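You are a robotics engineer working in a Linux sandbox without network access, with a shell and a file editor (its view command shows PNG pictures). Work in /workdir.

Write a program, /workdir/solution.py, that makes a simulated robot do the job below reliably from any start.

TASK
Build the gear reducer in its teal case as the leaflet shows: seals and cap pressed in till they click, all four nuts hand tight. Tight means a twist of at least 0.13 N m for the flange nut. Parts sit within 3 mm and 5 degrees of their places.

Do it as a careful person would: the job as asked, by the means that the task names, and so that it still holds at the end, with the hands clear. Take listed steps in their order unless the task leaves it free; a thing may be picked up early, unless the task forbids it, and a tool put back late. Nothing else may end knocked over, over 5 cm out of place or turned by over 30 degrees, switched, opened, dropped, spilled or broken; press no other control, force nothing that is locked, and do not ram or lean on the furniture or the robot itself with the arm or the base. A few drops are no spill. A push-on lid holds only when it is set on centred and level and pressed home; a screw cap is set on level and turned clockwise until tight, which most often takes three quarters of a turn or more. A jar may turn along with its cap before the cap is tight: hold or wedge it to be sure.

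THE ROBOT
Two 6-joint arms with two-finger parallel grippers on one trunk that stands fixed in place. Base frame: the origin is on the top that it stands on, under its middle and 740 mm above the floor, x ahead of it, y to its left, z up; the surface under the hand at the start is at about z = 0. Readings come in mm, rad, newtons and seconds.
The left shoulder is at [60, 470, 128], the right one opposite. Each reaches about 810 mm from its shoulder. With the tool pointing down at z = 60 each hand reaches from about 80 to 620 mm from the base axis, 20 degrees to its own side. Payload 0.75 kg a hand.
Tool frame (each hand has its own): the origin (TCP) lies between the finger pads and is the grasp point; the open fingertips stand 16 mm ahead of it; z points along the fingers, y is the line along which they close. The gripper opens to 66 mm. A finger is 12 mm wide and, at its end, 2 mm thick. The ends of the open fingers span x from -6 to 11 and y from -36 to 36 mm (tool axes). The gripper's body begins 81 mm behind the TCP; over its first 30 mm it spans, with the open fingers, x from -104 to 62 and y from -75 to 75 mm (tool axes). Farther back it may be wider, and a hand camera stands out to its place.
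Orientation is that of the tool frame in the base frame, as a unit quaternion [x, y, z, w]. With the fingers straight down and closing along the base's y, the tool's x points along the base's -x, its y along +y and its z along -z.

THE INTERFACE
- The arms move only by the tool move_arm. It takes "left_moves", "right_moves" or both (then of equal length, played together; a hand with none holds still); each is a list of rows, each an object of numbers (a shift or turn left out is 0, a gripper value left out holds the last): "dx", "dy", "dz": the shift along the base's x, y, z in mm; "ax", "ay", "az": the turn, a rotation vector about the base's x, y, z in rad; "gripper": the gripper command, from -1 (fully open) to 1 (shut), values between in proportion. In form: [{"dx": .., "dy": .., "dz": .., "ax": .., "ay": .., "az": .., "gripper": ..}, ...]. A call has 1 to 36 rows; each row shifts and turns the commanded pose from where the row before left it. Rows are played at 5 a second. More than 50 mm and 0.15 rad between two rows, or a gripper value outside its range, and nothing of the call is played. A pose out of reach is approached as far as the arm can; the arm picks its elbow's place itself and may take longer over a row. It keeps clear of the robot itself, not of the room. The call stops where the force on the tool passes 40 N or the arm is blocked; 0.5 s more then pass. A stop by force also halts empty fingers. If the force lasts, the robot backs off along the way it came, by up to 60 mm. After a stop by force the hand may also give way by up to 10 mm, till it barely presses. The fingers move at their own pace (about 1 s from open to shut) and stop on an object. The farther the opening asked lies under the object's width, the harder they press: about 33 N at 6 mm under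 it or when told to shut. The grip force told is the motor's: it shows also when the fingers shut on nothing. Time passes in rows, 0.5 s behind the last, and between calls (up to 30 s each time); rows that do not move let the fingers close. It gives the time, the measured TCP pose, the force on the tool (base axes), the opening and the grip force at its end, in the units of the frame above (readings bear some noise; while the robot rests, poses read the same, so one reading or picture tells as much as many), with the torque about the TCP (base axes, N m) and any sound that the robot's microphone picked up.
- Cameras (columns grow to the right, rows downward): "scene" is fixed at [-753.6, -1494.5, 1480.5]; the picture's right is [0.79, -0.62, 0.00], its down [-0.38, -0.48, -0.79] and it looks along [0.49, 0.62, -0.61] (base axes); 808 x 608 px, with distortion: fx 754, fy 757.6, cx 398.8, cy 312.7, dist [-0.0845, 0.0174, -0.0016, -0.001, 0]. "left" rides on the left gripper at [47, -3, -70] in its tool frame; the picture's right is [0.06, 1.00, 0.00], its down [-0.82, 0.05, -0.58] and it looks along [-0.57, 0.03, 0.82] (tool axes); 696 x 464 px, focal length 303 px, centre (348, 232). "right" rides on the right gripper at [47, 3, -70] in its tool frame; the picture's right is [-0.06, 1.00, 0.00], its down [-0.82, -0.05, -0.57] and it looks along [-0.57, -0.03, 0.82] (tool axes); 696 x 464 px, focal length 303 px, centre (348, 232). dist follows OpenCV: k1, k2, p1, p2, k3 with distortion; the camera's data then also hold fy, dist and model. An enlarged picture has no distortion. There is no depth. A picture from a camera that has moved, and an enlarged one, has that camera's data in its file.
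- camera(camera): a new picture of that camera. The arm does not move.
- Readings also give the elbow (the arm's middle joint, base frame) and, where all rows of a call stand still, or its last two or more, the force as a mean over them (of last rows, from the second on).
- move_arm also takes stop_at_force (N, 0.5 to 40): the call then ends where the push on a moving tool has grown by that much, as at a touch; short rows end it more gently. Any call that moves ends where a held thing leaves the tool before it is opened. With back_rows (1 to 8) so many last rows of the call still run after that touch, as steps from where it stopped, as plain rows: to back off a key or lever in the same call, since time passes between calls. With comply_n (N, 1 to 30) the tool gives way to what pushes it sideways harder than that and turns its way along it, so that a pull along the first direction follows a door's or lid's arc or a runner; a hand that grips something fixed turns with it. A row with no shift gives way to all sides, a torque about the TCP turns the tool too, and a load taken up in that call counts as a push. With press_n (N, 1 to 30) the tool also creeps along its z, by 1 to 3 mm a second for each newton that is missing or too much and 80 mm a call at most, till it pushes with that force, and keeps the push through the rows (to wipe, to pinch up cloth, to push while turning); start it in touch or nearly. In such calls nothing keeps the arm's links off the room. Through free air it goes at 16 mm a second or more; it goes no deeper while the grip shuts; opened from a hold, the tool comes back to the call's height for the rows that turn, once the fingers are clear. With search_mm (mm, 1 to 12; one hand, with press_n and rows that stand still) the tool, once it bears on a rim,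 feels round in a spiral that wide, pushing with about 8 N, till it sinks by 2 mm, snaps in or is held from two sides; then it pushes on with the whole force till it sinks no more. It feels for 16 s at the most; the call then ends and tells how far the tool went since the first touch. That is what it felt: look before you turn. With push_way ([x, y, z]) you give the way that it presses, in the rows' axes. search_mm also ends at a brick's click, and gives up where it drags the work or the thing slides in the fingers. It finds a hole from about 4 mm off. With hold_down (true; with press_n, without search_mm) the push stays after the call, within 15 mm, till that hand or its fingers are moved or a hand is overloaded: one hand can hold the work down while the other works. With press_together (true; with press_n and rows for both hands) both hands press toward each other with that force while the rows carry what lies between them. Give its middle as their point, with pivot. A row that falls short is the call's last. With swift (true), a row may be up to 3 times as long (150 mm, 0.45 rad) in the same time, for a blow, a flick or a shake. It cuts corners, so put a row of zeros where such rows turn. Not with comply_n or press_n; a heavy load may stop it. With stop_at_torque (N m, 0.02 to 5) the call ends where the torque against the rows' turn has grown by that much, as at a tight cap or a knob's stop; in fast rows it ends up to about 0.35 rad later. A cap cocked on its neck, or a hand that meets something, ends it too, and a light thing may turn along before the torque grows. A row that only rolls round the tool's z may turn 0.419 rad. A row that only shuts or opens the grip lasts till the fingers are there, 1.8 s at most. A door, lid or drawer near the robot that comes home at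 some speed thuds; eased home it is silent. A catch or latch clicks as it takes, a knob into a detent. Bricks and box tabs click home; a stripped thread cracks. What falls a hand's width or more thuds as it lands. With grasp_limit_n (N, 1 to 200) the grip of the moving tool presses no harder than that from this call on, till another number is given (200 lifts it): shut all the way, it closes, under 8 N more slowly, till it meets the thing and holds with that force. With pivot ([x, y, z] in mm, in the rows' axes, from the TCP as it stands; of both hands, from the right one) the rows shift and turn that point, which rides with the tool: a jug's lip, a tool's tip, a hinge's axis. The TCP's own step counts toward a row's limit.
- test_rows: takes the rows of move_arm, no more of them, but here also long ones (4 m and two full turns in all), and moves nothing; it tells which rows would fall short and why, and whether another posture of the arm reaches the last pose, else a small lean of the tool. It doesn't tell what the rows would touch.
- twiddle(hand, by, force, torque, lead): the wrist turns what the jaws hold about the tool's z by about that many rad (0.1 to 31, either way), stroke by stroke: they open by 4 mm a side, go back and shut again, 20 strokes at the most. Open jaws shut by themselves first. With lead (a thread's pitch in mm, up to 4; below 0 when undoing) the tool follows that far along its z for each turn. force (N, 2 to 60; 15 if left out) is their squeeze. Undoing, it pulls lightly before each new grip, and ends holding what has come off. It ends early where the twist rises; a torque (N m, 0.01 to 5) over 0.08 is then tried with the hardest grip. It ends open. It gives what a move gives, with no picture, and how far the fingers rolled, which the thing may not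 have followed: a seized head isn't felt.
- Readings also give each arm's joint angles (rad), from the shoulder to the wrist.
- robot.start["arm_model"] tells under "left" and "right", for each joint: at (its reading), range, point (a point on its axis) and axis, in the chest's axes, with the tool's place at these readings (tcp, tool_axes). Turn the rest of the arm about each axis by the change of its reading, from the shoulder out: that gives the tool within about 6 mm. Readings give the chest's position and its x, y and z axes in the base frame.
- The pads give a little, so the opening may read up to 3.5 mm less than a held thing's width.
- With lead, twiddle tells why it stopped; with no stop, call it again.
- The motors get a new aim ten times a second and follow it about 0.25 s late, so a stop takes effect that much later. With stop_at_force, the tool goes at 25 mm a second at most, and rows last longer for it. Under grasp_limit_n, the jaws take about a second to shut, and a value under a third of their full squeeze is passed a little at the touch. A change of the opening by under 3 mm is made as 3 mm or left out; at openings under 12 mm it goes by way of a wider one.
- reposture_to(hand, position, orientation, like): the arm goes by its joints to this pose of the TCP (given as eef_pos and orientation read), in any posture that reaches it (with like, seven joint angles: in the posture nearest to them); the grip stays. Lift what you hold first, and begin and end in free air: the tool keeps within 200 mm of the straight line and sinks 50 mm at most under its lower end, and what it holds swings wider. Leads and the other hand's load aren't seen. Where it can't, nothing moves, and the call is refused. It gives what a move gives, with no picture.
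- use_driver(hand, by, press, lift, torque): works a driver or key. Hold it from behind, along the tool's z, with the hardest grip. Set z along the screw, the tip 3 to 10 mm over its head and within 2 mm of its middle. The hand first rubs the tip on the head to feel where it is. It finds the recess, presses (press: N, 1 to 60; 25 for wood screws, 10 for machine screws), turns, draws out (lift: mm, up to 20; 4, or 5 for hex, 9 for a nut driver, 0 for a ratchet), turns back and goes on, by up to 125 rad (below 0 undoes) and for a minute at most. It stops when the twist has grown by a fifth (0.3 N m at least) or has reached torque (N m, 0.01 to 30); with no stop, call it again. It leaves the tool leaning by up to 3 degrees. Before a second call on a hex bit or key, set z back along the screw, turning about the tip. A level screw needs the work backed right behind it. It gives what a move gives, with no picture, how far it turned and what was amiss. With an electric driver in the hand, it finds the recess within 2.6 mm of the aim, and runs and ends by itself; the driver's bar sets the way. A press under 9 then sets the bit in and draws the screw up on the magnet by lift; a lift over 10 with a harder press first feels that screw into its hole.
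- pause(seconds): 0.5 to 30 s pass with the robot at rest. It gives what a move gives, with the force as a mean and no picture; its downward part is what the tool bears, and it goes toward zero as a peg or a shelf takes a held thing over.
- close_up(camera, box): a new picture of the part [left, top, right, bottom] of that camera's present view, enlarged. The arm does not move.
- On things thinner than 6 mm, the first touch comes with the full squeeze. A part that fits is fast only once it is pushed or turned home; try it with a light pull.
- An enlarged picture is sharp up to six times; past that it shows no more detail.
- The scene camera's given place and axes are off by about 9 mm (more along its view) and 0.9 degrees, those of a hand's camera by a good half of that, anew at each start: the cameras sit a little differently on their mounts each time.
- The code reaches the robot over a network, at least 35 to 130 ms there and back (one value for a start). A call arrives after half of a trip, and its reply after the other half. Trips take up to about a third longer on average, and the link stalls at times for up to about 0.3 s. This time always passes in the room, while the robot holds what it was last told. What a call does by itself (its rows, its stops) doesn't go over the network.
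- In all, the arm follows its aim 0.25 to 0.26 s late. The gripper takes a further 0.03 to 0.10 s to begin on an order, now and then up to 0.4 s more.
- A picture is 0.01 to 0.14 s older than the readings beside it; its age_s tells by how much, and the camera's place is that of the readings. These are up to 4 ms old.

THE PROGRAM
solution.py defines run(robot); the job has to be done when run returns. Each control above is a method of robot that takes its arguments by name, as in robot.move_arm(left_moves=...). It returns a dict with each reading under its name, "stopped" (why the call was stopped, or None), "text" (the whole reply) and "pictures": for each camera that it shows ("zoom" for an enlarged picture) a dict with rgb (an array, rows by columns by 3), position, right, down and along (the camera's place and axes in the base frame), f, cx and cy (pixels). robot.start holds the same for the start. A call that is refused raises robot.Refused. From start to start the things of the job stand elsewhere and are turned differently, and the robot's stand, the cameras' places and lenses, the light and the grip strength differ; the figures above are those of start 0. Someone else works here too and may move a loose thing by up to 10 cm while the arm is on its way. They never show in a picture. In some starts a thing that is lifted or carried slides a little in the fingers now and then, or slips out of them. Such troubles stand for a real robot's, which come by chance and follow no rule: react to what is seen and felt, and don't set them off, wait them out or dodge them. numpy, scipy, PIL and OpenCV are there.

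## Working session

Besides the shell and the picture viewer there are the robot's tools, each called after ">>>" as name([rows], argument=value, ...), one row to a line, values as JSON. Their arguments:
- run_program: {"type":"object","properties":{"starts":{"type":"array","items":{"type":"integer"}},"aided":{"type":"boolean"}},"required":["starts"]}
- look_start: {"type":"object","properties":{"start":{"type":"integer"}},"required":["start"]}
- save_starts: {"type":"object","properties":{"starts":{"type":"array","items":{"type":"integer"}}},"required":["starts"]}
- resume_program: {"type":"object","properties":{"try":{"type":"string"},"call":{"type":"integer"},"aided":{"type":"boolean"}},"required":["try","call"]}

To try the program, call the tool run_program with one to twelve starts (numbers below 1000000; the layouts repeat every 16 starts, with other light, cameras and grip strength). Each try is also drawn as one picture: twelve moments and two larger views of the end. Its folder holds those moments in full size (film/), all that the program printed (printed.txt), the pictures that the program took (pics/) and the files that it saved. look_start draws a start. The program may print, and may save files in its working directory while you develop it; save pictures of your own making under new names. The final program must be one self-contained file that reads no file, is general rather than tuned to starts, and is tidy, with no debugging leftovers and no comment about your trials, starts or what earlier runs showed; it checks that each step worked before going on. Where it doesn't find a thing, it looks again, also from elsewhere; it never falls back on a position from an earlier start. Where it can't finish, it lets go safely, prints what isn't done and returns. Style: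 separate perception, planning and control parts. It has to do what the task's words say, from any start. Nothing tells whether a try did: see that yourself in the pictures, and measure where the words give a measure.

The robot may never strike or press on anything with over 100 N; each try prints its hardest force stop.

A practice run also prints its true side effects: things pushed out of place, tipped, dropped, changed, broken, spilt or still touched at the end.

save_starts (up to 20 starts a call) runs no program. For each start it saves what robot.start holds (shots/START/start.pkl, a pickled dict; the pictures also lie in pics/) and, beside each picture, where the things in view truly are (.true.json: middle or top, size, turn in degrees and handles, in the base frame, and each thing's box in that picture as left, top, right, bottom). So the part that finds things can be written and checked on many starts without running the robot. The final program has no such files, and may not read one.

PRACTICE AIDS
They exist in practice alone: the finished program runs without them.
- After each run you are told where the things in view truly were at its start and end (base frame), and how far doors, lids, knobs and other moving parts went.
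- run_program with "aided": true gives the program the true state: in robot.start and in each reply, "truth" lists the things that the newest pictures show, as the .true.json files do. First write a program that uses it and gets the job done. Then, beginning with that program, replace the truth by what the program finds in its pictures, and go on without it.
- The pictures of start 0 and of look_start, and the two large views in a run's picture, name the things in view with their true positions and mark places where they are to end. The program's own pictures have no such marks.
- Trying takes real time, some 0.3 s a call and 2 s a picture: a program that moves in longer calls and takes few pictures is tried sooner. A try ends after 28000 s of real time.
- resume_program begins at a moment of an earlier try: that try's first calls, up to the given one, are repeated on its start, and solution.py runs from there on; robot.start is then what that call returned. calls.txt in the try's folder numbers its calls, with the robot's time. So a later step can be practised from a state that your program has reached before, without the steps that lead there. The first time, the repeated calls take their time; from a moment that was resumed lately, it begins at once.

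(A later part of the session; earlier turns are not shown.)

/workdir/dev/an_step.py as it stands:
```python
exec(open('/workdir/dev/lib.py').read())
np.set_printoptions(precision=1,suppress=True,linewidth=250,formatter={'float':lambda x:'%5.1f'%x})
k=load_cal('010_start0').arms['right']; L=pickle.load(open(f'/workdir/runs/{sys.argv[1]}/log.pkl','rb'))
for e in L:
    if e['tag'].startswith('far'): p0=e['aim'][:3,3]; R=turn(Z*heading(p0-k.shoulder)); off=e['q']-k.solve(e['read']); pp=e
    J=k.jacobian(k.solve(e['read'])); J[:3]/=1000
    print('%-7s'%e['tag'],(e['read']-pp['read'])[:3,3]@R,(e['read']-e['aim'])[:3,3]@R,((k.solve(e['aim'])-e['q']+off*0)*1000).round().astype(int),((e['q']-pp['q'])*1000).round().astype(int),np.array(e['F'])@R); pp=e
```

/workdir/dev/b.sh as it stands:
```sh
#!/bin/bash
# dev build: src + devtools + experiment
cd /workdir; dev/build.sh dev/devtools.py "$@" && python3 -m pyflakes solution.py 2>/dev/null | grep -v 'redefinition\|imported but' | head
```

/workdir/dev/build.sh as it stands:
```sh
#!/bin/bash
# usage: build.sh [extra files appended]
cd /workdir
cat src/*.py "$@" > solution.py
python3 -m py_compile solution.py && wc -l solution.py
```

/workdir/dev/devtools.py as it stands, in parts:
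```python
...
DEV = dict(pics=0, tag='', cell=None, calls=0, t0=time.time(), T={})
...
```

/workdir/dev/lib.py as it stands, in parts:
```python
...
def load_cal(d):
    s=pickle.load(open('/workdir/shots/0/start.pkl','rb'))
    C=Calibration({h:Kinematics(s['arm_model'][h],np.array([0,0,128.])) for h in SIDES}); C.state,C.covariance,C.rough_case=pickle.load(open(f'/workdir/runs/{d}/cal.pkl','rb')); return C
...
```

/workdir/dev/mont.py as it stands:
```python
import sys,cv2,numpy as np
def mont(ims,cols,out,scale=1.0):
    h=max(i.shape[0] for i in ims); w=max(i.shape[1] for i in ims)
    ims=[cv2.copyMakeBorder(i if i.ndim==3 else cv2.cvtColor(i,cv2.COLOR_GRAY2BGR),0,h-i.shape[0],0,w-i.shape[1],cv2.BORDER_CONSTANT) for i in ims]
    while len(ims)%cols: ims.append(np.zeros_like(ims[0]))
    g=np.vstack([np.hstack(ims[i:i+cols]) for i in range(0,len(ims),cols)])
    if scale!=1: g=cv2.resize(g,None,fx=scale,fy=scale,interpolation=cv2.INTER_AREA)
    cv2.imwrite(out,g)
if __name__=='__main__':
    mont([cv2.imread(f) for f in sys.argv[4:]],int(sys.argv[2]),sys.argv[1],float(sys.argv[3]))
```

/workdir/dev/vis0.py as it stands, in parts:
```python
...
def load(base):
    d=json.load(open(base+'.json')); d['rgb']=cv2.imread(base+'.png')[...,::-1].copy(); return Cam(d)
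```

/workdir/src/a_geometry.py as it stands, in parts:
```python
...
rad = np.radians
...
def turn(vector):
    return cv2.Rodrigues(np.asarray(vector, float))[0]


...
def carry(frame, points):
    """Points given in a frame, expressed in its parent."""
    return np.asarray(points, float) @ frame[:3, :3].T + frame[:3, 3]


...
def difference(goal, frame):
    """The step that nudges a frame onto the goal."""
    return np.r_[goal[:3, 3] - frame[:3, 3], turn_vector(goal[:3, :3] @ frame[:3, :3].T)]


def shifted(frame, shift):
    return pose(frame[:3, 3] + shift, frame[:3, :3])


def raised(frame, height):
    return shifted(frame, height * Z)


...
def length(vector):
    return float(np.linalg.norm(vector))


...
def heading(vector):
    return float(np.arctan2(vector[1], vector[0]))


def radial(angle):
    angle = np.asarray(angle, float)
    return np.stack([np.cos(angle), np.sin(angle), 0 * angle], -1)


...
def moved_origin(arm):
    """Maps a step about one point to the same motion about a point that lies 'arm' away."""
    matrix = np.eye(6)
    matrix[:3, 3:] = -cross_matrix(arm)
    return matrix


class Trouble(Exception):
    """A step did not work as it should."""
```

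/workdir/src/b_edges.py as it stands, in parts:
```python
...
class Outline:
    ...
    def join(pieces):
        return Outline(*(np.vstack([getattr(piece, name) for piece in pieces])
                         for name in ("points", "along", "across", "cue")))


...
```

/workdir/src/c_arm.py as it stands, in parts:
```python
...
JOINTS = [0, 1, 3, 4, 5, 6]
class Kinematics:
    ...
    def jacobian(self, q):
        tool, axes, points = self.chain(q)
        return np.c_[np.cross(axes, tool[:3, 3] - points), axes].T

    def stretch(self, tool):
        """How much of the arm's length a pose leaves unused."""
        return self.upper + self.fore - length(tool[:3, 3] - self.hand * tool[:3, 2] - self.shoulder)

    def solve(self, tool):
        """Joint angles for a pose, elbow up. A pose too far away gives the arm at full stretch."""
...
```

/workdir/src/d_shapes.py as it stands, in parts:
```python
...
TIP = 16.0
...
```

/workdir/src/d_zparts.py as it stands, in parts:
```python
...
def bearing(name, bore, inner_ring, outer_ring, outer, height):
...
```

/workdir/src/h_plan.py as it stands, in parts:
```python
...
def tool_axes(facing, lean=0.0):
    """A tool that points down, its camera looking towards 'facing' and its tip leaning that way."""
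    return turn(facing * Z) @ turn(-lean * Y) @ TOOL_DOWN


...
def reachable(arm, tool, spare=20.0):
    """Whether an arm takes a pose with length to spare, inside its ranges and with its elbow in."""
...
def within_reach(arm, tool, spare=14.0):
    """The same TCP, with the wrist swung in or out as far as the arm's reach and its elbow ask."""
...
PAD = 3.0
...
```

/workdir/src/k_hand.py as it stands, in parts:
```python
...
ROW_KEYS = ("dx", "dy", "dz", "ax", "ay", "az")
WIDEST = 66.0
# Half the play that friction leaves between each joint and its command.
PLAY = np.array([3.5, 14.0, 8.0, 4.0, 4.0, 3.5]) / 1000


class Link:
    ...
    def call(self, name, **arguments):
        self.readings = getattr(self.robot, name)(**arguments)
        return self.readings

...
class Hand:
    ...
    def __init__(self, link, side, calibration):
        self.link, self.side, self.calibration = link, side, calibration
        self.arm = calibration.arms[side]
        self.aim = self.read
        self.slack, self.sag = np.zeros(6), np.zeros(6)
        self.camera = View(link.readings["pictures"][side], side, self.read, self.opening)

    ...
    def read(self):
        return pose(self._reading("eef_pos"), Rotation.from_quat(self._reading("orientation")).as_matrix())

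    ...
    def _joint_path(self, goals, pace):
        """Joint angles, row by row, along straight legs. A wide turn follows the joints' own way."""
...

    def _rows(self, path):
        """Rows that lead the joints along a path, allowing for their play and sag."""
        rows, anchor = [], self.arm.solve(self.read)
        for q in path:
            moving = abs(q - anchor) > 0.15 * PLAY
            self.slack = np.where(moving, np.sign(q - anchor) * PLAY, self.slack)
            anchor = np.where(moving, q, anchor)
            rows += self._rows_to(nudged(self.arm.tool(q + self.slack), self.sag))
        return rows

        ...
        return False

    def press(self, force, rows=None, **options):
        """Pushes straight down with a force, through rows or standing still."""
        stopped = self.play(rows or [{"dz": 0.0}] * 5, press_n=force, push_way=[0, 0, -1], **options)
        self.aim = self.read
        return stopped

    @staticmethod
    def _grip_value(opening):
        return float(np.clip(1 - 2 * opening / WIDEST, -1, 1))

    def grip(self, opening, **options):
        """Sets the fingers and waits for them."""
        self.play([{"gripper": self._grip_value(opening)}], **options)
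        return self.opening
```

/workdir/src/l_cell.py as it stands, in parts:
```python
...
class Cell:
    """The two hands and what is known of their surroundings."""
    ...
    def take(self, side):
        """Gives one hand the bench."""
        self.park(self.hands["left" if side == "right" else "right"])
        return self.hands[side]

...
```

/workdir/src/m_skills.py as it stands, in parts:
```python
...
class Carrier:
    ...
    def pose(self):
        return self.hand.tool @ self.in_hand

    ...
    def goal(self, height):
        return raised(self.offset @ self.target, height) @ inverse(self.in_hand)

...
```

```bash
cd /workdir; python3 dev/an_step.py 013_start1
```

```text
far 32  [  0.0   0.0   0.0] [  1.7   0.5  -5.7] [  0 -18  13  -1  -5  -3] [0 0 0 0 0 0] [  2.5  -0.8   1.3]
wait    [ -0.3   0.3  -2.2] [  1.5   0.8  -7.9] [ -2 -18   6  -1   2  -3] [ 2  0  7  0 -7  0] [  2.8  -0.6   0.7]
wait    [ -0.2   0.1  -0.3] [  1.3   1.0  -8.2] [ -2 -18   4  -1   2  -3] [0 0 2 0 0 0] [  3.5  -0.0   2.0]
wait    [  0.3   0.4  -0.5] [  1.6   1.4  -8.7] [ -2 -18   4  -1   2  -3] [0 0 0 0 0 0] [  2.8  -0.6   1.0]
down    [ -1.0  -0.2  -6.4] [  0.6   1.2 -11.1] [ -2 -17  -6  -1   8  -4] [  0  -2  25   0 -20   0] [  5.5   0.4   1.1]
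down    [  0.1   0.2  -3.9] [  0.7   1.4 -11.0] [ -2 -17  -6  -1   8  -2] [  0   0  14   0 -14  -2] [  5.1  -0.5   1.7]
down    [ -1.3  -0.1  -6.1] [ -0.6   1.3 -13.1] [ -2 -17 -13  -1  10  -1] [  0   0  21   0 -15  -1] [  4.3   0.3   1.2]
down    [ -0.6  -0.0  -4.1] [ -1.2   1.2 -13.2] [ -2 -17 -14  -1  11  -1] [  0   0  14   0 -14   0] [  5.0  -0.0   0.3]
wait    [ -0.2  -0.1  -0.4] [ -1.4   1.1 -13.6] [ -2 -15 -17  -1  11  -1] [ 0 -2  3  0  0  0] [  5.2  -0.3   1.5]
down    [  0.6  -0.0  -3.0] [ -0.8   1.1 -12.6] [ -2 -15 -14  -1  12  -1] [  0   0  10   0 -14   0] [  4.2   0.3   0.7]
down    [ -0.7  -0.3  -4.3] [ -1.5   0.7 -12.9] [  0 -14 -18  -1  11   1] [ -2   0  16   0 -12  -2] [  5.0   0.8   2.1]
wait    [ -0.2  -0.1  -0.2] [ -1.7   0.6 -13.1] [  0 -13 -18  -1  13   1] [ 0 -1  0  0 -2  0] [  4.3  -0.7   1.7]
down    [  0.5  -0.1  -2.2] [ -1.2   0.5 -11.3] [  0 -12 -15  -1  11   1] [  0   0   9   0 -11   0] [  4.8   0.9   0.5]
up      [ -1.4  -0.0   0.3] [ -2.6   0.5 -15.0] [  0 -13 -25  -1  15   1] [ 0  0 -2  0  9  0] [ -3.6  -0.2  -1.4]
up      [ -0.8  -0.1   2.2] [ -3.4   0.4 -16.8] [  0 -14 -30  -1  17   1] [ 0  0 -7  0 11  0] [ -3.0   0.2  -2.0]
up      [  0.7  -0.2   4.6] [ -2.6   0.2 -16.2] [  0 -14 -27  -1  15   1] [  0   0 -16   0  15   0] [ -2.9   0.4  -2.1]
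up      [ -0.4   0.0   3.5] [ -3.0   0.2 -16.7] [  0 -15 -28  -1  14   1] [  0   1 -12   0  14   0] [ -2.6  -0.2  -1.0]
wait    [  0.2   0.2   0.8] [ -2.8   0.5 -15.9] [  0 -14 -27  -1  14   1] [ 0 -1 -1  0  0  0] [ -2.2  -0.3  -1.4]
up      [ -0.1  -0.4   2.4] [ -2.9   0.1 -17.5] [  0 -14 -32  -1  16   1] [ 0  0 -9  0 11  0] [ -2.6  -0.5  -1.7]
up      [  0.0   0.0   3.2] [ -2.9   0.1 -18.3] [  0 -14 -35  -1  20   1] [  0   0 -11   0  10   0] [ -2.7   0.0  -1.7]
wait    [ -0.0   0.1   1.1] [ -3.0   0.2 -17.2] [  0 -14 -32  -1  18   1] [ 0  0 -3  0  2  0] [ -1.1  -0.1  -1.8]
up      [  0.4  -0.1   4.3] [ -2.6   0.1 -16.9] [  0 -13 -33  -1  18   2] [  0   0 -14   0  14   0] [ -3.0   1.0  -2.7]
down    [  1.1   0.1   0.2] [ -1.4   0.2 -12.7] [  0 -14 -18  -1  11   1] [ 0  0  0  0 -7  0] [  3.5  -0.2   0.7]
down    [  0.1  -0.1  -3.5] [ -1.4   0.1 -12.2] [  0 -14 -18  -1  11   1] [  0   0  14   0 -14   0] [  6.1  -0.5   0.8]
down    [  0.1   0.1  -4.3] [ -1.3   0.2 -12.5] [  0 -12 -18  -1  12   1] [  0  -2  14   0 -14   0] [  3.8  -0.7   1.5]
down    [  0.5  -0.1  -1.7] [ -0.8   0.1 -10.2] [  0 -12 -12  -1   9   1] [  0   0   7   0 -10   0] [  4.0  -0.1   1.7]
wait    [ -0.1  -0.0  -0.3] [ -0.9   0.0 -10.5] [  0 -12 -14  -1   9   1] [0 0 2 0 0 0] [  3.4  -0.7   0.5]
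down    [ -0.3   0.1  -4.1] [ -1.2   0.1 -10.6] [  0 -12 -16  -1  12   1] [  0   0  15   0 -16   0] [  3.7  -0.4   0.5]
down    [ -0.6  -0.0  -4.4] [ -1.9   0.1 -11.0] [  0  -9 -20  -1  11   1] [  0  -2  16   0 -12   0] [  4.0  -0.2   1.3]
wait    [ -0.2   0.0  -0.3] [ -2.1   0.1 -11.3] [  0  -9 -20  -1  13   1] [ 0  0  0  0 -2  0] [  3.9   0.2   0.9]
down    [  1.0   0.0  -1.5] [ -1.1   0.2  -8.8] [  0  -8 -13  -1  11   1] [  0   0   5   0 -11   0] [  3.8  -0.2   0.8]
in      [ -2.7   0.2  -5.0] [ -1.8   0.3 -13.8] [  0 -18 -15  -1  11   1] [ 0  0 19  0 -7  0] [  5.5  -0.1   0.6]
in      [ -2.6  -0.3  -5.1] [ -2.4   0.0 -18.9] [  0 -25 -17  -1  11   1] [ 0 -2 18  0 -7  0] [  7.4  -0.0   0.6]
in      [ -1.7  -0.0  -1.1] [ -2.1   0.0 -20.0] [  0 -29 -15  -1   9   1] [ 0 -5 14  0 -5  0] [  6.5  -0.7   0.8]
in      [ -2.7   0.1   1.0] [ -2.9   0.1 -19.0] [  0 -24 -20  -1  11   1] [  0 -14  21   0  -9   0] [  6.8  -0.7   0.6]
wait    [ -0.3   0.1   0.0] [ -3.2   0.2 -19.0] [  0 -22 -21  -1  11   1] [ 0 -2  1  0  0  0] [  5.9  -0.2  -0.1]
in      [ -1.2  -0.1   0.2] [ -2.3  -0.0 -18.8] [  0 -28 -13  -1   7   1] [ 0 -3  7  0 -3  0] [  6.0   0.5  -0.2]
in      [ -1.4  -0.1  -0.7] [ -1.8  -0.1 -19.5] [  0 -32 -10  -1   8   1] [ 0 -5 13  0 -7  0] [  6.7  -0.4   1.0]
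wait    [ -0.2   0.1   0.1] [ -1.9  -0.0 -19.4] [  0 -30 -11  -1   8   1] [ 0 -2  1  0  0  0] [  5.2  -0.2   0.9]
out     [  0.1   0.1   0.3] [ -3.9   0.1 -19.1] [  0 -21 -27  -1  14   1] [0 0 0 0 0 0] [ -0.4  -0.1  -1.5]
out     [  1.9   0.3   3.1] [ -4.0   0.4 -16.0] [  0 -12 -32  -1  18   1] [  0   0 -10   0   3   0] [ -2.7   0.3  -1.3]
out     [  2.3  -0.0   4.9] [ -3.7   0.4 -11.1] [  0  -3 -30  -1  16   1] [  0   0 -18   0   9   0] [ -3.3   0.3  -1.6]
out     [  1.4  -0.0   3.1] [ -4.2   0.3  -8.0] [  0   6 -36  -1  18   1] [  0   0 -10   0   5   0] [ -4.6   0.4  -1.0]
wait    [  0.2  -0.0   0.4] [ -4.0   0.3  -7.6] [  0   6 -34  -1  18   1] [ 0  0 -2  0  0  0] [ -4.1   0.7  -1.6]
out     [  1.7   0.2   3.7] [ -4.3   0.5  -3.9] [  0  13 -38  -1  19   1] [  0   2 -12   0   6   0] [ -5.7  -0.7  -1.6]
out     [  2.9   0.0   1.0] [ -3.4   0.5  -2.9] [  0  13 -32  -1  18   1] [  0  10 -23   0   8   0] [ -6.2  -0.1  -1.5]
wait    [  0.2  -0.0   0.2] [ -3.2   0.5  -2.7] [  0  13 -31  -1  16   1] [ 0  0 -1  0  2  0] [ -6.0   0.0  -0.5]
left    [  0.1  -0.1   0.0] [ -3.1  -1.1  -2.7] [  2  13 -31  -1  16   4] [0 0 0 0 0 0] [ -1.7   0.1  -0.7]
left    [  0.0   0.4  -0.1] [ -3.1  -2.2  -2.8] [  5  13 -31  -1  16   5] [0 0 0 0 0 2] [ -2.4  -0.7  -0.1]
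left    [  0.1   1.5  -0.3] [ -3.0  -2.2  -3.1] [  5  13 -31  -1  16   7] [3 0 0 0 0 1] [ -1.6  -0.1   0.3]
left    [ -0.2   1.3   0.1] [ -3.2  -2.4  -3.0] [  6  13 -32  -2  18   6] [ 2  0  0  0 -2  4] [  1.6  -0.7   1.1]
wait    [ -0.2   0.6  -0.5] [ -3.4  -1.8  -3.5] [  4  13 -33  -2  18   6] [2 0 1 0 0 0] [  1.3  -0.4   1.6]
left    [  0.1   1.6   0.0] [ -3.3  -1.7  -3.5] [  5  13 -33  -2  18   5] [2 0 0 0 0 3] [  0.2  -0.5   0.1]
left    [ -0.2   1.3  -0.2] [ -3.5  -1.9  -3.7] [  4  11 -33  -2  18   6] [3 2 0 0 0 2] [ -4.5  -0.7  -0.9]
wait    [  0.2   0.1   0.1] [ -3.3  -1.8  -3.6] [  4  11 -32  -2  18   6] [ 0  0 -1  0  0  0] [ -4.1  -0.7  -0.4]
right   [  0.1   0.0   0.0] [ -3.2  -0.3  -3.6] [  2  11 -32  -2  18   3] [0 0 0 0 0 0] [ -4.6  -0.2  -1.2]
right   [  0.2  -0.1   0.0] [ -3.0   1.1  -3.6] [ -1  11 -30  -2  18   3] [ 0  0 -2  0  0 -2] [ -5.2  -0.2  -1.4]
right   [  0.3  -1.4   0.2] [ -2.8   1.2  -3.4] [ -1   9 -29  -1  16   2] [-3  2  0  0  2 -2] [ -6.6   0.6  -1.1]
right   [  0.1  -0.3   0.0] [ -2.6   2.3  -3.4] [ -4   9 -27  -1  16  -1] [ 0  0 -2  0  0  0] [ -2.4   0.7   0.0]
wait    [  0.1  -0.2  -0.1] [ -2.5   2.2  -3.5] [ -4   9 -27  -1  16  -1] [0 0 0 0 0 0] [ -1.5   0.2  -0.1]
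right   [  0.1  -1.4  -0.2] [ -2.4   2.2  -3.7] [ -3   9 -27  -1  16  -1] [-4  0  0  0  0 -3] [ -7.2  -0.2  -2.0]
right   [  0.3  -1.7   0.1] [ -2.1   2.1  -3.6] [ -3   8 -25  -1  16  -2] [-2  1 -2  0  0 -2] [ -2.0   0.1   0.0]
wait    [  0.0  -0.1  -0.1] [ -2.1   1.9  -3.7] [ -3   8 -25  -1  16  -2] [0 0 0 0 0 0] [ -1.3   0.4   0.0]
far 235 [  0.0   0.0   0.0] [ -0.7   0.9   3.0] [ 0 11  0 -4 -3  2] [0 0 0 0 0 0] [  1.1   0.4   2.3]
wait    [ -0.2  -0.7  -0.7] [ -0.9   0.2   2.3] [ 1 11 -2 -4 -1  4] [-1  0  2  0 -2 -2] [  1.6  -0.0   1.2]
wait    [ -0.2  -0.0  -0.4] [ -1.1   0.1   1.9] [ 1 11 -4 -4 -1  4] [0 0 2 0 0 0] [  0.7   1.0   1.3]
wait    [ -0.4  -0.2  -0.3] [ -1.4  -0.0   1.6] [ 1 11 -4 -4 -1  4] [0 0 0 0 0 0] [  0.1   1.1   1.3]
down    [ -0.2   0.1  -2.9] [ -1.7   0.0   2.7] [ 1 14 -4 -3  0  4] [  0   0  10   0 -14   0] [  1.0  -1.3   1.8]
down    [  0.0   0.0  -2.7] [ -1.7   0.0   4.0] [ 1 17 -4 -3 -2  4] [  0   0  11   0 -12   0] [  0.8  -0.1   2.1]
down    [  0.6   0.2  -2.6] [ -1.1   0.2   5.4] [ 1 15  3 -3 -9  6] [ 0  6  3  0 -7 -2] [  0.6   0.7   0.8]
down    [  0.2  -0.2  -3.9] [ -0.9   0.1   5.5] [ 1 14  4 -3 -9  5] [  0   5   9   0 -14   0] [ -0.1   1.2   2.2]
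wait    [  0.0   0.0  -0.6] [ -0.9   0.1   4.9] [ 1 14  2 -3 -7  5] [ 0  0  2  0 -2  0] [ -0.1   0.4   1.4]
down    [ -0.3  -0.0  -3.6] [ -1.1   0.0   5.3] [ 3 15  3 -3 -9  5] [ -2   3   8   0 -12   0] [  0.2  -0.1   2.0]
down    [ -0.3  -0.1  -3.9] [ -1.4  -0.1   5.4] [  3  17   2  -3 -10   5] [  0   2  11   0 -13   0] [  0.7   1.0   1.8]
wait    [ -0.2  -0.0  -0.5] [ -1.6  -0.2   4.9] [ 3 17  1 -3 -9  5] [ 0  0  1  0 -1  0] [ -0.8   0.2   1.4]
down    [  0.3   0.0  -4.1] [ -1.3  -0.1   4.8] [ 3 16  2 -3 -9  5] [  0   5   9   0 -14   0] [  0.4   0.2   1.3]
up      [ -1.1   0.2   0.1] [ -2.5   0.1   0.9] [  3  12 -10  -3   2   5] [0 0 2 0 3 0] [ -0.8   0.1  -1.5]
up      [ -1.4  -0.0   1.2] [ -3.9   0.1  -1.9] [  3   8 -15  -3   0   5] [ 0  0 -5  0 16  0] [ -1.6   0.3  -2.2]
up      [  0.2  -0.2   2.9] [ -3.7  -0.1  -3.0] [  1   4 -13  -3   0   5] [  2   0 -11   0  14   0] [ -2.0   0.7  -1.5]
up      [  0.9   0.0   3.9] [ -2.8  -0.0  -3.1] [ 1  0 -9 -3 -2  6] [  0   0 -14   0  16   0] [ -0.8   0.9  -1.8]
wait    [  0.2   0.0   0.7] [ -2.6   0.0  -2.4] [ 1  0 -8 -3 -2  6] [ 0  0 -1  0  0  0] [ -1.6  -0.2  -2.1]
up      [ -0.5  -0.1   1.8] [ -3.1  -0.1  -4.6] [  3  -4 -11  -3  -2   6] [-2  0 -7  0 14  0] [ -1.5  -0.8  -1.8]
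up      [ -0.1   0.1   2.5] [ -3.2   0.0  -6.1] [  3  -7 -13  -3   0   6] [ 0  0 -9  0 12  0] [ -1.2   0.0  -2.3]
wait    [  0.1   0.0   0.7] [ -3.1   0.0  -5.4] [  3  -7 -11  -3   0   6] [ 0  0 -2  0  0  0] [ -0.3  -0.2  -2.1]
up      [ -0.3  -0.0   1.7] [ -3.4  -0.0  -7.7] [  3 -10 -16  -4   3   6] [ 0  0 -5  0 10  0] [ -0.8  -0.3  -2.8]
down    [  0.9   0.1   0.3] [ -2.5   0.1  -3.4] [ 3 -7 -6 -3 -7  6] [ 0  0  0  0 -3  0] [  0.5   1.3  -1.4]
down    [  2.1  -0.4   0.2] [ -0.4  -0.3   0.8] [  3  -2   5  -3 -10   6] [  0  -2   0   0 -11   0] [  2.0   0.8   0.4]
down    [ -0.8   0.3  -3.5] [ -1.1   0.0   1.3] [  3   2   5  -3 -12   6] [  0   0  10   0 -12   0] [  2.5   0.2   0.9]
down    [  0.8  -0.2  -2.1] [ -0.3  -0.1   3.2] [  1   6   6  -3 -10   5] [  2   0   9   0 -16   0] [  1.6  -0.1   1.9]
wait    [ -0.5   0.2  -1.1] [ -0.9   0.1   2.1] [ 1  6  2 -3 -7  5] [ 0  0  4  0 -3  0] [  0.2  -0.1   1.0]
down    [  0.3  -0.5  -2.5] [ -0.6  -0.4   3.6] [ 3 10  3 -3 -9  6] [ -2   0   8   0 -12  -1] [  1.1   0.5   1.6]
down    [ -0.6  -0.1  -3.7] [ -1.2  -0.5   3.9] [ 5 14  1 -3 -7  8] [ -2   0  12   0 -16  -2] [  0.7   0.5   2.5]
wait    [ -0.3  -0.0  -0.5] [ -1.5  -0.5   3.4] [ 5 14 -1 -3 -5  8] [ 0  0  2  0 -2  0] [  0.3   0.5   1.8]
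down    [  0.4  -0.1  -2.3] [ -1.0  -0.7   5.1] [ 5 16  2 -3 -9  8] [  0   2   7   0 -10   0] [  1.2   1.5   2.2]
in      [ -1.2   0.0  -1.5] [ -0.3  -0.6   3.6] [ 5 10  3 -3 -7  8] [ 0  0  5  0 -2  0] [  0.9   0.3   0.0]
in      [ -1.9   0.0  -2.0] [ -0.2  -0.6   1.6] [ 5  2  3 -3 -5  8] [ 0  2  7  0 -2  0] [  0.8  -1.2   0.8]
in      [ -2.6   0.1  -2.7] [ -0.8  -0.5  -1.1] [ 5 -3  1 -3 -5  8] [ 0 -2  9  0  0  0] [  2.2  -0.3   1.3]
in      [ -2.6  -0.3  -2.0] [ -1.4  -0.8  -3.1] [  5 -10  -2  -3  -5   8] [0 0 9 0 0 0] [  3.3   0.2   0.8]
wait    [ -0.3   0.1  -0.1] [ -1.7  -0.8  -3.2] [ 5 -8 -2 -3 -5  8] [ 0 -2  0  0  0  0] [  2.7  -0.1   0.2]
in      [ -0.1   0.2   0.2] [  0.1  -0.6  -3.0] [  5 -13   3  -3  -5   8] [ 0 -1  2  0  0  0] [  3.2  -0.5   1.4]
in      [ -2.1   0.1   0.5] [  0.0  -0.5  -2.5] [  5 -11   1  -3  -4   8] [ 0 -9  8  0 -1  0] [  3.3  -0.9   1.3]
wait    [ -0.3   0.2   0.1] [ -0.3  -0.3  -2.4] [ 5 -9  1 -3 -4  8] [ 0 -2  0  0  0  0] [  3.3  -0.1   0.2]
out     [ -0.1   0.1   0.0] [ -2.4  -0.3  -2.4] [ 3 -2 -5 -3 -4  6] [2 0 0 0 0 2] [  0.9   0.1  -0.1]
out     [  0.1   0.1   0.2] [ -4.3  -0.2  -2.2] [  3   4 -12  -3  -5   6] [0 0 0 0 1 0] [ -0.8  -0.2  -0.9]
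out     [  1.4   0.0   1.7] [ -4.9  -0.2  -0.5] [  3  11 -13  -3  -5   6] [ 0  0 -5  0  0  0] [ -2.3   0.4  -1.2]
out     [  1.6  -0.1   0.8] [ -5.3  -0.3   0.3] [  3  16 -15  -3  -5   6] [ 0  2 -5  0  0  0] [ -2.3  -0.2  -0.7]
wait    [  0.5   0.1   0.3] [ -4.8  -0.2   0.6] [  3  16 -13  -3  -5   6] [ 0  0 -2  0  0  0] [ -2.4   0.2  -1.3]
out     [  1.4   0.2  -0.6] [ -5.4  -0.0  -0.0] [  3  13 -15  -3  -5   5] [ 0  9 -5  0  0  1] [ -2.5  -0.2  -1.3]
out     [  2.2  -0.3   0.6] [ -5.2  -0.3   0.6] [  3  16 -14  -3  -5   5] [ 0  3 -7  0  0  0] [ -2.2   0.3  -0.5]
wait    [  0.5   0.1   0.3] [ -4.8  -0.2   0.9] [  3  16 -12  -3  -5   5] [ 0  0 -2  0  0  0] [ -1.9  -1.3  -0.7]
left    [  0.0   0.6   0.3] [ -4.7  -1.1   1.2] [  6  16 -12  -3  -5   8] [2 0 0 0 0 2] [ -2.9  -0.7  -0.5]
left    [  0.0   1.0   0.0] [ -4.7  -1.6   1.2] [  8  16 -12  -4  -5   9] [3 0 0 0 0 4] [ -3.2   0.2  -0.4]
left    [  0.1   1.6  -0.1] [ -4.5  -1.5   1.1] [  9  14 -10  -4  -5  10] [ 5  2 -2  0  0  5] [ -2.0  -1.0  -0.9]
left    [  0.3   2.2   0.4] [ -4.3  -0.8   1.5] [  7  14 -10  -4  -5   8] [7 0 0 0 0 7] [ -2.6   0.5  -1.4]
wait    [  0.2   0.3   0.3] [ -4.0  -0.5   1.8] [ 5 14 -9 -4 -5  7] [ 2  0 -1  0  0  1] [ -1.6   0.4  -1.4]
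left    [  0.0   0.4  -0.1] [ -4.0  -1.5   1.7] [ 8 15 -9 -4 -5 10] [2 0 0 0 0 2] [ -1.5   0.8  -0.5]
left    [  0.3   1.5   0.2] [ -3.7  -1.6   1.9] [ 8 15 -9 -5 -5 10] [5 0 0 0 0 5] [ -1.4  -0.6   0.1]
wait    [  0.3   0.0   0.2] [ -3.4  -1.5   2.1] [ 8 15 -9 -5 -5 10] [0 0 0 0 0 0] [ -1.9  -0.5  -1.1]
right   [  0.1   0.1   0.1] [ -3.3   0.1   2.2] [ 3 15 -7 -4 -5  5] [ 0  0 -2  0  0  0] [ -1.9   0.1  -1.1]
right   [  0.0  -0.8  -0.2] [ -3.3   0.8   2.0] [ 1 14 -7 -4 -5  3] [-3  0  0  0  0 -3] [  0.5  -0.0   0.6]
right   [ -0.1  -1.2   0.1] [ -3.4   1.0   2.1] [ 0 14 -7 -4 -5  2] [-4  0  0  0  0 -4] [ -0.7  -0.2   0.6]
right   [  0.4  -1.5   0.0] [ -3.0   1.1   2.1] [-1 14 -7 -4 -5  2] [-5  0  0  0  0 -6] [ -0.1   0.3   1.3]
wait    [  0.0  -0.1  -0.1] [ -3.0   1.0   2.0] [-1 14 -7 -4 -5  2] [0 0 0 0 0 0] [ -0.6  -0.8   0.6]
right   [ -0.0  -0.4  -0.1] [ -3.0   2.1   1.9] [-4 12 -7 -3 -5 -1] [-2  2  0  0  0 -2] [ -0.2   0.9   1.7]
right   [ -0.1  -2.3   0.0] [ -3.2   1.2   1.9] [-2 12 -7 -3 -5  3] [-7  0  0  0  0 -9] [ -0.5   0.3   0.5]
wait    [  0.1  -0.5   0.0] [ -3.1   0.7   1.9] [ 0 12 -7 -3 -5  3] [-2  0  0  0  0  0] [ -1.1   0.1   0.0]
```

```bash
cd /workdir; python3 - <<'E'
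p='/workdir/src/k_hand.py'; s=open(p).read()
def rep(a,b):
    global s
    assert s.count(a)==1,(a,s.count(a)); s=s.replace(a,b)
rep('''# Half the play that friction leaves between each joint and its command.
PLAY = np.array([3.5, 14.0, 8.0, 4.0, 4.0, 3.5]) / 1000
''','''FINGERTIPS = np.array([PAD, 0, TIP])
# Joint steps too small to be worth starting: the other joints make up for them.
STICKING = np.array([0.4, 9.0, 2.5, 1.5, 0.8, 2.0]) / 1000


def joint_play(arm, q):
    """Half the play that friction leaves between each joint and its command."""
    span = length((arm.tool(q)[:3, 3] - arm.shoulder)[:2])
    return np.array([3.3, 3 + 0.03 * span, 7.5, 4.0, 3.5, 3.0]) / 1000
''')
rep('''        self.aim = self.read
        self.slack, self.sag = np.zeros(6), np.zeros(6)
''','''        self.bearing = np.zeros(6)      # the way that each joint last moved
''')
a=s.index('    def _rows(self'); b=s.index('    @staticmethod\n    def _grip_value')
s=s[:a]+'''    def _rows(self, path, point):
        """Rows that lead the joints along a path, taking up their play where they turn back."""
        now, moving = self.arm.solve(self.read), np.zeros(6, bool)
        rows, aim = [], self.arm.tool(now + self.bearing * joint_play(self.arm, now))
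        for q in path:
            going = np.ones(6, bool)
            for joint in (1, 2, 3, 0, 4, 5):
                step = q[joint] - now[joint]
                going[joint] = abs(step) > STICKING[joint] or moving[joint] and step * self.bearing[joint] > 0
                if not going[joint]:
                    q = self.arm.with_joints_held(q, now, ~going, point)
            self.bearing = np.where(going, np.sign(q - now), self.bearing)
            now, moving, last = q, moving | going, aim
            aim = self.arm.tool(now + self.bearing * joint_play(self.arm, now))
            step = difference(aim, last)
            count = int(np.ceil(max(length(step[:3]) / 49.5, length(step[3:]) / 0.148, 1e-6)))
            rows += [dict(zip(ROW_KEYS, map(float, step / count))) for _ in range(count)]
        return rows

    def play(self, rows, **options):
        """Plays rows. Gives why they were stopped, or None."""
        for first in range(0, len(rows), 36):
            stopped = self.link.call("move_arm", **{f"{self.side}_moves": rows[first:first + 36]}, **options)["stopped"]
            if stopped:
                self.bearing = np.zeros(6)
                return stopped
        return None

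    def move(self, *goals, point=FINGERTIPS, pace=45.0, opening=None, rest=2, **options):
        """Moves through the goals. 'point' rides on the tool and is kept on its course most exactly."""
        rows = self._rows(self._joint_path(goals, pace), point) + [{"dz": 0.0}] * rest
        if opening is not None:
            rows[0]["gripper"] = self._grip_value(opening)
        return self.play(rows, **options)

    def travel(self, goal, level, **options):
        """Goes up to a level, across and down to the goal."""
        ends = [within_reach(self.arm, raised(end, level - end[2, 3])) for end in (self.tool, goal) if end[2, 3] < level - 5]
        if self.move(*ends, goal, **options):
            raise Trouble(f"the {self.side} arm was stopped on its way")

    def shift(self, step, point=FINGERTIPS, pace=8.0, **options):
        return self.move(shifted(self.tool, step), point=point, pace=pace, **options)

    def settle(self, goal, point=FINGERTIPS, sideways=0.6, upward=1.5, askew=1.0, tries=5):
        """Moves in free air until a point that rides on the tool is where the goal puts it."""
        for left in range(tries, -1, -1):
            tool = self.tool
            miss = carry(goal, point) - carry(tool, point)
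            turned = length(difference(goal, tool)[3:]) > rad(askew)
            if length(miss[:2]) < sideways and abs(miss[2]) < upward and not turned:
                return True
            if left:
                miss[2] *= abs(miss[2]) > upward
                axes = (goal if turned else tool)[:3, :3]
                self.move(pose(carry(tool, point) + miss - axes @ point, axes), point=point, pace=12)
        return False

'''+s[b:]
open(p,'w').write(s)
p='/workdir/src/c_arm.py'; s=open(p).read()
rep('''    def stretch(self''','''    def with_joints_held(self, q, held_at, held, point):
        """Joint angles that put a point of the tool where q puts it, while some joints stay behind."""
        slopes = np.diag([1, 1, 1, 25, 25, 25]) @ moved_origin(self.tool(q)[:3, :3] @ point) @ self.jacobian(q)
        step = np.where(held, held_at - q, 0)
        if not held.all():
            step[~held] = np.linalg.lstsq(slopes[:, ~held], -slopes @ step, rcond=None)[0]
        return q + step

    def stretch(self''')
open(p,'w').write(s)
E
cat > dev/exp_settle.py <<'E'

def run(robot):
    cell=Cell(robot); rng=np.random.default_rng(int(abs(robot.start['right_eef_pos'][0])*10)); log=[]
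    for side in ('right','left'):
        h=cell.take(side); n=0
        while n<9:
            P=np.array([rng.uniform(100,460),rng.uniform(-200,150) if side=='right' else rng.uniform(-60,250),rng.uniform(135,150)])
            G=pose(P,tool_axes(heading(P-h.arm.shoulder)+rng.uniform(-1,1),rng.choice([0,0,.1,.25,.4])))
            if not(reachable(h.arm,G,12) and reachable(h.arm,raised(G,15),8)) or (n%3 and h.arm.stretch(G)>50): continue
            n+=1; out=radial(heading(P-h.arm.shoulder)); R=turn(Z*heading(out))
            def rec(tag,height,c0=None):
                d=difference(h.tool,raised(G,height)); e=(carry(h.tool,FINGERTIPS)-carry(raised(G,height),FINGERTIPS))@R
                log.append((tag,np.r_[e,np.degrees(length(d[3:])),DEV['calls']-(c0 or DEV['calls'])],h.arm.stretch(G)))
            h.travel(within_reach(h.arm,raised(G,50)),200); rec('far',50)
            h.move(raised(G,15),pace=15); rec('15',15)
            c=DEV['calls']; h.settle(raised(G,15),sideways=1.5,upward=4,askew=.7); rec('15s',15,c)
            h.move(raised(G,3),pace=6); rec('3',3)
            c=DEV['calls']; h.settle(raised(G,3),sideways=.5,upward=1.5,askew=1.3); rec('3s',3,c)
            for k in (1,-1,-3):
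                h.shift(carry(raised(G,k),FINGERTIPS)-carry(h.tool,FINGERTIPS),pace=2,rest=1); rec('d%d'%k,k)
    pickle.dump(log,open('log.pkl','wb'))
E
cat > dev/an_settle.py <<'E'
import pickle,sys,glob,numpy as np
np.set_printoptions(precision=2,suppress=True,linewidth=200)
L=sum([pickle.load(open(f,'rb')) for f in glob.glob(f'/workdir/runs/{sys.argv[1]}_*/log.pkl')],[])
for tag in dict.fromkeys(l[0] for l in L):
    for name,sel in (('near',lambda s:s<50),('mid ',lambda s:s>=50)):
        A=np.array([l[1] for l in L if l[0]==tag and sel(l[2])]); print('%4s'%tag,name,len(A),'mean',A.mean(0),'sd',A.std(0),'max',abs(A).max(0))
E
dev/b.sh dev/exp_settle.py
```

```text
1623 solution.py
```

>>> run_program(starts=[1,6], aided=true)

```text
start 1: the program ran to its end; ended at 293 s after 209 calls; force stops 0; side effects: none; picture: runs/014_start1/film.png
truly, at the start (base frame, mm): small ball bearing middle [218.0, -321.0, 6.0], turned -48.0 degrees; small ball bearing middle [91.0, -186.0, 6.0], turned 10.0 degrees; large ball bearing middle [189.0, -414.0, 6.0], turned -106.0 degrees; small ball bearing middle [231.0, 17.0, 6.0], turned -39.0 degrees; small ball bearing middle [77.0, -124.0, 6.0], turned -49.0 degrees; large ball bearing middle [297.0, -187.0, 6.0], turned 86.0 degrees; input pinion shaft middle [577.0, -307.0, 52.0], turned 108.0 degrees; layshaft gear middle [415.0, -478.0, 34.0], turned 163.0 degrees; bronze output wheel middle [181.0, 151.0, 13.0], turned -154.0 degrees; spacer sleeve middle [231.0, -53.0, 8.0], turned -171.0 degrees; green gasket middle [305.0, 344.0, 11.0], turned -90.0 degrees; gear case cover middle [475.0, 251.0, 12.0], turned -90.0 degrees; small oil seal middle [299.0, -252.0, 4.0], turned -109.0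 degrees; blind cap middle [393.0, -191.0, 4.0], turned 27.0 degrees; large oil seal middle [417.0, -311.0, 4.0], turned 18.0 degrees; flange nut middle [107.0, 3.0, 6.0], turned 139.0 degrees
truly, at the end (base frame, mm): small ball bearing middle [218.0, -321.0, 6.0], turned -48.0 degrees; small ball bearing middle [91.0, -186.0, 6.0], turned 10.0 degrees; small ball bearing middle [231.0, 17.0, 6.0], turned -39.0 degrees; small ball bearing middle [77.0, -124.0, 6.0], turned -49.0 degrees; large ball bearing middle [297.0, -187.0, 6.0], turned 86.0 degrees; input pinion shaft middle [577.0, -307.0, 52.0], turned 108.0 degrees; layshaft gear middle [415.0, -478.0, 34.0], turned 163.0 degrees; bronze output wheel middle [181.0, 151.0, 13.0], turned -154.0 degrees; spacer sleeve middle [231.0, -53.0, 8.0], turned -171.0 degrees; green gasket middle [305.0, 344.0, 11.0], turned -90.0 degrees; gear case cover middle [475.0, 251.0, 12.0], turned -90.0 degrees; small oil seal middle [299.0, -252.0, 4.0], turned -109.0 degrees; blind cap middle [393.0, -191.0, 4.0], turned 27.0 degrees; large oil seal middle [417.0, -311.0, 4.0], turned 18.0 degrees; flange nut middle [107.0, 3.0, 6.0], turned 139.0 degrees; flange nut middle [372.0, 160.0, 6.0], turned 93.0 degrees

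start 6: the program ran to its end; ended at 279 s after 200 calls; force stops 0; side effects: none; picture: runs/014_start6/film.png
truly, at the start (base frame, mm): small ball bearing middle [230.0, -432.0, 6.0], turned 165.0 degrees; small ball bearing middle [85.0, -23.0, 6.0], turned -80.0 degrees; large ball bearing middle [220.0, -240.0, 6.0], turned -91.0 degrees; small ball bearing middle [254.0, -308.0, 6.0], turned 39.0 degrees; small ball bearing middle [191.0, -172.0, 6.0], turned 1.0 degrees; large ball bearing middle [376.0, -420.0, 6.0], turned 9.0 degrees; input pinion shaft middle [581.0, -266.0, 15.0], turned -90.0 degrees; layshaft gear middle [540.0, -376.0, 34.0], turned -27.0 degrees; bronze output wheel middle [133.0, 160.0, 13.0], turned 5.0 degrees; spacer sleeve middle [225.0, -90.0, 8.0], turned 165.0 degrees; green gasket middle [255.0, 344.0, 11.0], turned -90.0 degrees; gear case cover middle [462.0, 338.0, 12.0], turned -87.0 degrees; small oil seal middle [161.0, -96.0, 4.0], turned 143.0 degrees; blind cap middle [323.0, -336.0, 4.0], turned 108.0 degrees; large oil seal middle [318.0, -221.0, 4.0], turned -38.0 degrees; flange nut middle [236.0, 60.0, 6.0], turned -109.0 degrees
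truly, at the end (base frame, mm): small ball bearing middle [230.0, -432.0, 6.0], turned 165.0 degrees; small ball bearing middle [85.0, -23.0, 6.0], turned -80.0 degrees; large ball bearing middle [220.0, -240.0, 6.0], turned -91.0 degrees; small ball bearing middle [254.0, -308.0, 6.0], turned 39.0 degrees; large ball bearing middle [376.0, -420.0, 6.0], turned 9.0 degrees; hollow output shaft middle [460.0, -75.0, 44.0], turned 2.0 degrees; input pinion shaft middle [581.0, -266.0, 15.0], turned -90.0 degrees; layshaft gear middle [540.0, -376.0, 34.0], turned -27.0 degrees; bronze output wheel middle [133.0, 160.0, 13.0], turned 5.0 degrees; green gasket middle [255.0, 344.0, 11.0], turned -90.0 degrees; gear case cover middle [462.0, 338.0, 12.0], turned -87.0 degrees; small oil seal middle [161.0, -96.0, 4.0], turned 143.0 degrees; blind cap middle [323.0, -336.0, 4.0], turned 108.0 degrees; large oil seal middle [318.0, -221.0, 4.0], turned -38.0 degrees; flange nut middle [236.0, 60.0, 6.0], turned -109.0 degrees; flange nut middle [115.0, 75.0, 6.0], turned -116.0 degrees
```

```bash
cd /workdir; python3 dev/an_settle.py 014
```

```text
 far near 25 mean [ 1.93  0.22 -1.33  2.33  0.  ] sd [1.38 1.35 5.17 1.42 0.  ] max [ 5.01  3.02 13.73  5.41  0.  ]
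 far mid  11 mean [ 1.32  0.64 -2.57  1.02  0.  ] sd [2.   2.13 6.69 0.49 0.  ] max [ 3.86  5.68 12.24  1.94  0.  ]
  15 near 25 mean [-0.78 -0.08 -2.42  0.63  0.  ] sd [1.14 1.21 4.31 0.32 0.  ] max [ 3.33  3.21 14.57  1.71  0.  ]
  15 mid  11 mean [-1.21  0.02  0.15  0.55  0.  ] sd [1.04 1.38 4.54 0.35 0.  ] max [ 3.45  2.47 13.36  1.52  0.  ]
 15s near 25 mean [-0.14  0.03 -0.08  0.46  1.44] sd [0.58 0.73 2.18 0.12 1.53] max [1.16 1.44 3.92 0.69 4.  ]
 15s mid  11 mean [-0.59  0.45 -1.35  0.47  1.18] sd [0.46 0.89 1.82 0.14 1.64] max [1.39 2.65 4.17 0.7  5.  ]
   3 near 25 mean [-0.38  0.09 -1.35  0.45  0.  ] sd [0.8  0.83 2.61 0.2  0.  ] max [2.12 1.83 7.11 0.95 0.  ]
   3 mid  11 mean [-0.07 -0.18  1.3   0.48  0.  ] sd [0.85 0.88 1.26 0.2  0.  ] max [1.72 1.79 3.4  0.75 0.  ]
  3s near 25 mean [-0.12  0.15  0.96  0.61  3.76] sd [0.57 0.62 2.57 0.28 1.58] max [1.71 2.23 8.97 1.37 5.  ]
  3s mid  11 mean [-0.09  0.17 -0.54  0.67  4.18] sd [0.82 0.53 1.32 0.32 1.34] max [1.6  1.41 3.12 1.28 5.  ]
  d1 near 25 mean [ 0.25 -0.12 -0.18  0.78  0.  ] sd [0.89 0.66 3.3  0.3  0.  ] max [ 2.51  1.64 10.48  1.48  0.  ]
  d1 mid  11 mean [ 0.07 -0.11  0.87  0.71  0.  ] sd [0.86 0.67 0.88 0.27 0.  ] max [1.79 1.2  3.1  1.03 0.  ]
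 d-1 near 25 mean [ 0.03 -0.07  0.03  0.76  0.  ] sd [0.86 0.83 2.4  0.3  0.  ] max [2.73 1.63 4.76 1.44 0.  ]
 d-1 mid  11 mean [-0.15  0.1   0.42  0.73  0.  ] sd [0.81 0.82 1.94 0.45 0.  ] max [1.93 1.46 3.95 1.37 0.  ]
 d-3 near 25 mean [-0.19  0.21  0.3   0.79  0.  ] sd [0.61 0.72 1.95 0.34 0.  ] max [1.51 1.62 4.88 1.42 0.  ]
 d-3 mid  11 mean [0.12 0.12 0.11 0.84 0.  ] sd [1.03 1.12 1.9  0.44 0.  ] max [2.34 2.42 4.39 1.38 0.  ]
```

```bash
cd /workdir; cat > dev/exp_step.py <<'E'

def run(robot):
    cell=Cell(robot); h=cell.take('right'); log=[]
    az=0.3; G=pose(h.arm.shoulder*(1,1,0)+500*radial(az)+140*Z,tool_axes(az,0.05)); h.travel(G,170); cell.link.call('pause',seconds=2)
    q=h.arm.solve(h.read); aim=h.arm.tool(q)
    def go(j,d,tag,rest=1):
        nonlocal aim
        q[j]+=d/1000; new=h.arm.tool(q); h.play([dict(zip(ROW_KEYS,map(float,difference(new,aim))))]+[{'dz':0.}]*rest); aim=new
        log.append(dict(tag=tag,j=j,cmd=q.copy(),read=h.read,q=np.array(cell.link.readings['right_joint angles'])[JOINTS]))
    for rep in range(2):
        go(2,-40,'x'); go(2,20,'x')
        for k in range(24): go(2,2,'elbow%d'%rep)
        go(2,-28,'x')
    go(4,-15,'x')
    for k in range(20): go(4,1.5,'pitch')
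    for k in range(10): go(4,-1.5,'pitch-')
    go(0,-10,'x')
    for k in range(20): go(0,1,'waist')
    for k in range(10): go(0,-1,'waist-')
    go(1,-40,'x')
    for k in range(20): go(1,3,'shoulder')
    for k in range(20): go(1,-3,'shoulder-')
    pickle.dump(log,open('log.pkl','wb'))
E
dev/b.sh dev/exp_step.py; cat > dev/an_step2.py <<'E'
exec(open('/workdir/dev/lib.py').read())
k=load_cal('010_start0').arms['right']; L=pickle.load(open(f'/workdir/runs/{sys.argv[1]}/log.pkl','rb'))
out={}
for a,b in zip(L,L[1:]):
    J=k.jacobian(b['cmd'])[:3,b['j']]; dp=(b['read']-a['read'])[:3,3]; d=J@dp/(J@J)
    out.setdefault(b['tag'],[]).append((d*1000,length(dp-J*d),(b['q']-a['q'])*1000))
for t,v in out.items():
    if t!='x':
        print(t,' '.join('%.1f'%x[0] for x in v)); print('   off',' '.join('%.1f'%x[1] for x in v)); print('   other joints',np.abs(np.array([x[2] for x in v])).sum(0))
E
```

```text
1625 solution.py
```

>>> run_program(starts=[1], aided=true)

```text
start 1: the program ran to its end; ended at 158 s after 160 calls; force stops 0; side effects: none; picture: runs/015_start1/film.png
truly, at the start (base frame, mm): small ball bearing middle [218.0, -321.0, 6.0], turned -48.0 degrees; small ball bearing middle [91.0, -186.0, 6.0], turned 10.0 degrees; large ball bearing middle [189.0, -414.0, 6.0], turned -106.0 degrees; small ball bearing middle [231.0, 17.0, 6.0], turned -39.0 degrees; small ball bearing middle [77.0, -124.0, 6.0], turned -49.0 degrees; large ball bearing middle [297.0, -187.0, 6.0], turned 86.0 degrees; input pinion shaft middle [577.0, -307.0, 52.0], turned 108.0 degrees; layshaft gear middle [415.0, -478.0, 34.0], turned 163.0 degrees; bronze output wheel middle [181.0, 151.0, 13.0], turned -154.0 degrees; spacer sleeve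 middle [231.0, -53.0, 8.0], turned -171.0 degrees; green gasket middle [305.0, 344.0, 11.0], turned -90.0 degrees; gear case cover middle [475.0, 251.0, 12.0], turned -90.0 degrees; small oil seal middle [299.0, -252.0, 4.0], turned -109.0 degrees; blind cap middle [393.0, -191.0, 4.0], turned 27.0 degrees; large oil seal middle [417.0, -311.0, 4.0], turned 18.0 degrees; flange nut middle [107.0, 3.0, 6.0], turned 139.0 degrees
truly, at the end (base frame, mm): small ball bearing middle [218.0, -321.0, 6.0], turned -48.0 degrees; small ball bearing middle [91.0, -186.0, 6.0], turned 10.0 degrees; large ball bearing middle [189.0, -414.0, 6.0], turned -106.0 degrees; small ball bearing middle [231.0, 17.0, 6.0], turned -39.0 degrees; small ball bearing middle [77.0, -124.0, 6.0], turned -49.0 degrees; large ball bearing middle [297.0, -187.0, 6.0], turned 86.0 degrees; input pinion shaft middle [577.0, -307.0, 52.0], turned 108.0 degrees; layshaft gear middle [415.0, -478.0, 34.0], turned 163.0 degrees; bronze output wheel middle [181.0, 151.0, 13.0], turned -154.0 degrees; spacer sleeve middle [231.0, -53.0, 8.0], turned -171.0 degrees; green gasket middle [305.0, 344.0, 11.0], turned -90.0 degrees; gear case cover middle [475.0, 251.0, 12.0], turned -90.0 degrees; small oil seal middle [299.0, -252.0, 4.0], turned -109.0 degrees; blind cap middle [393.0, -191.0, 4.0], turned 27.0 degrees; large oil seal middle [417.0, -311.0, 4.0], turned 18.0 degrees; flange nut middle [107.0, 3.0, 6.0], turned 139.0 degrees
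```

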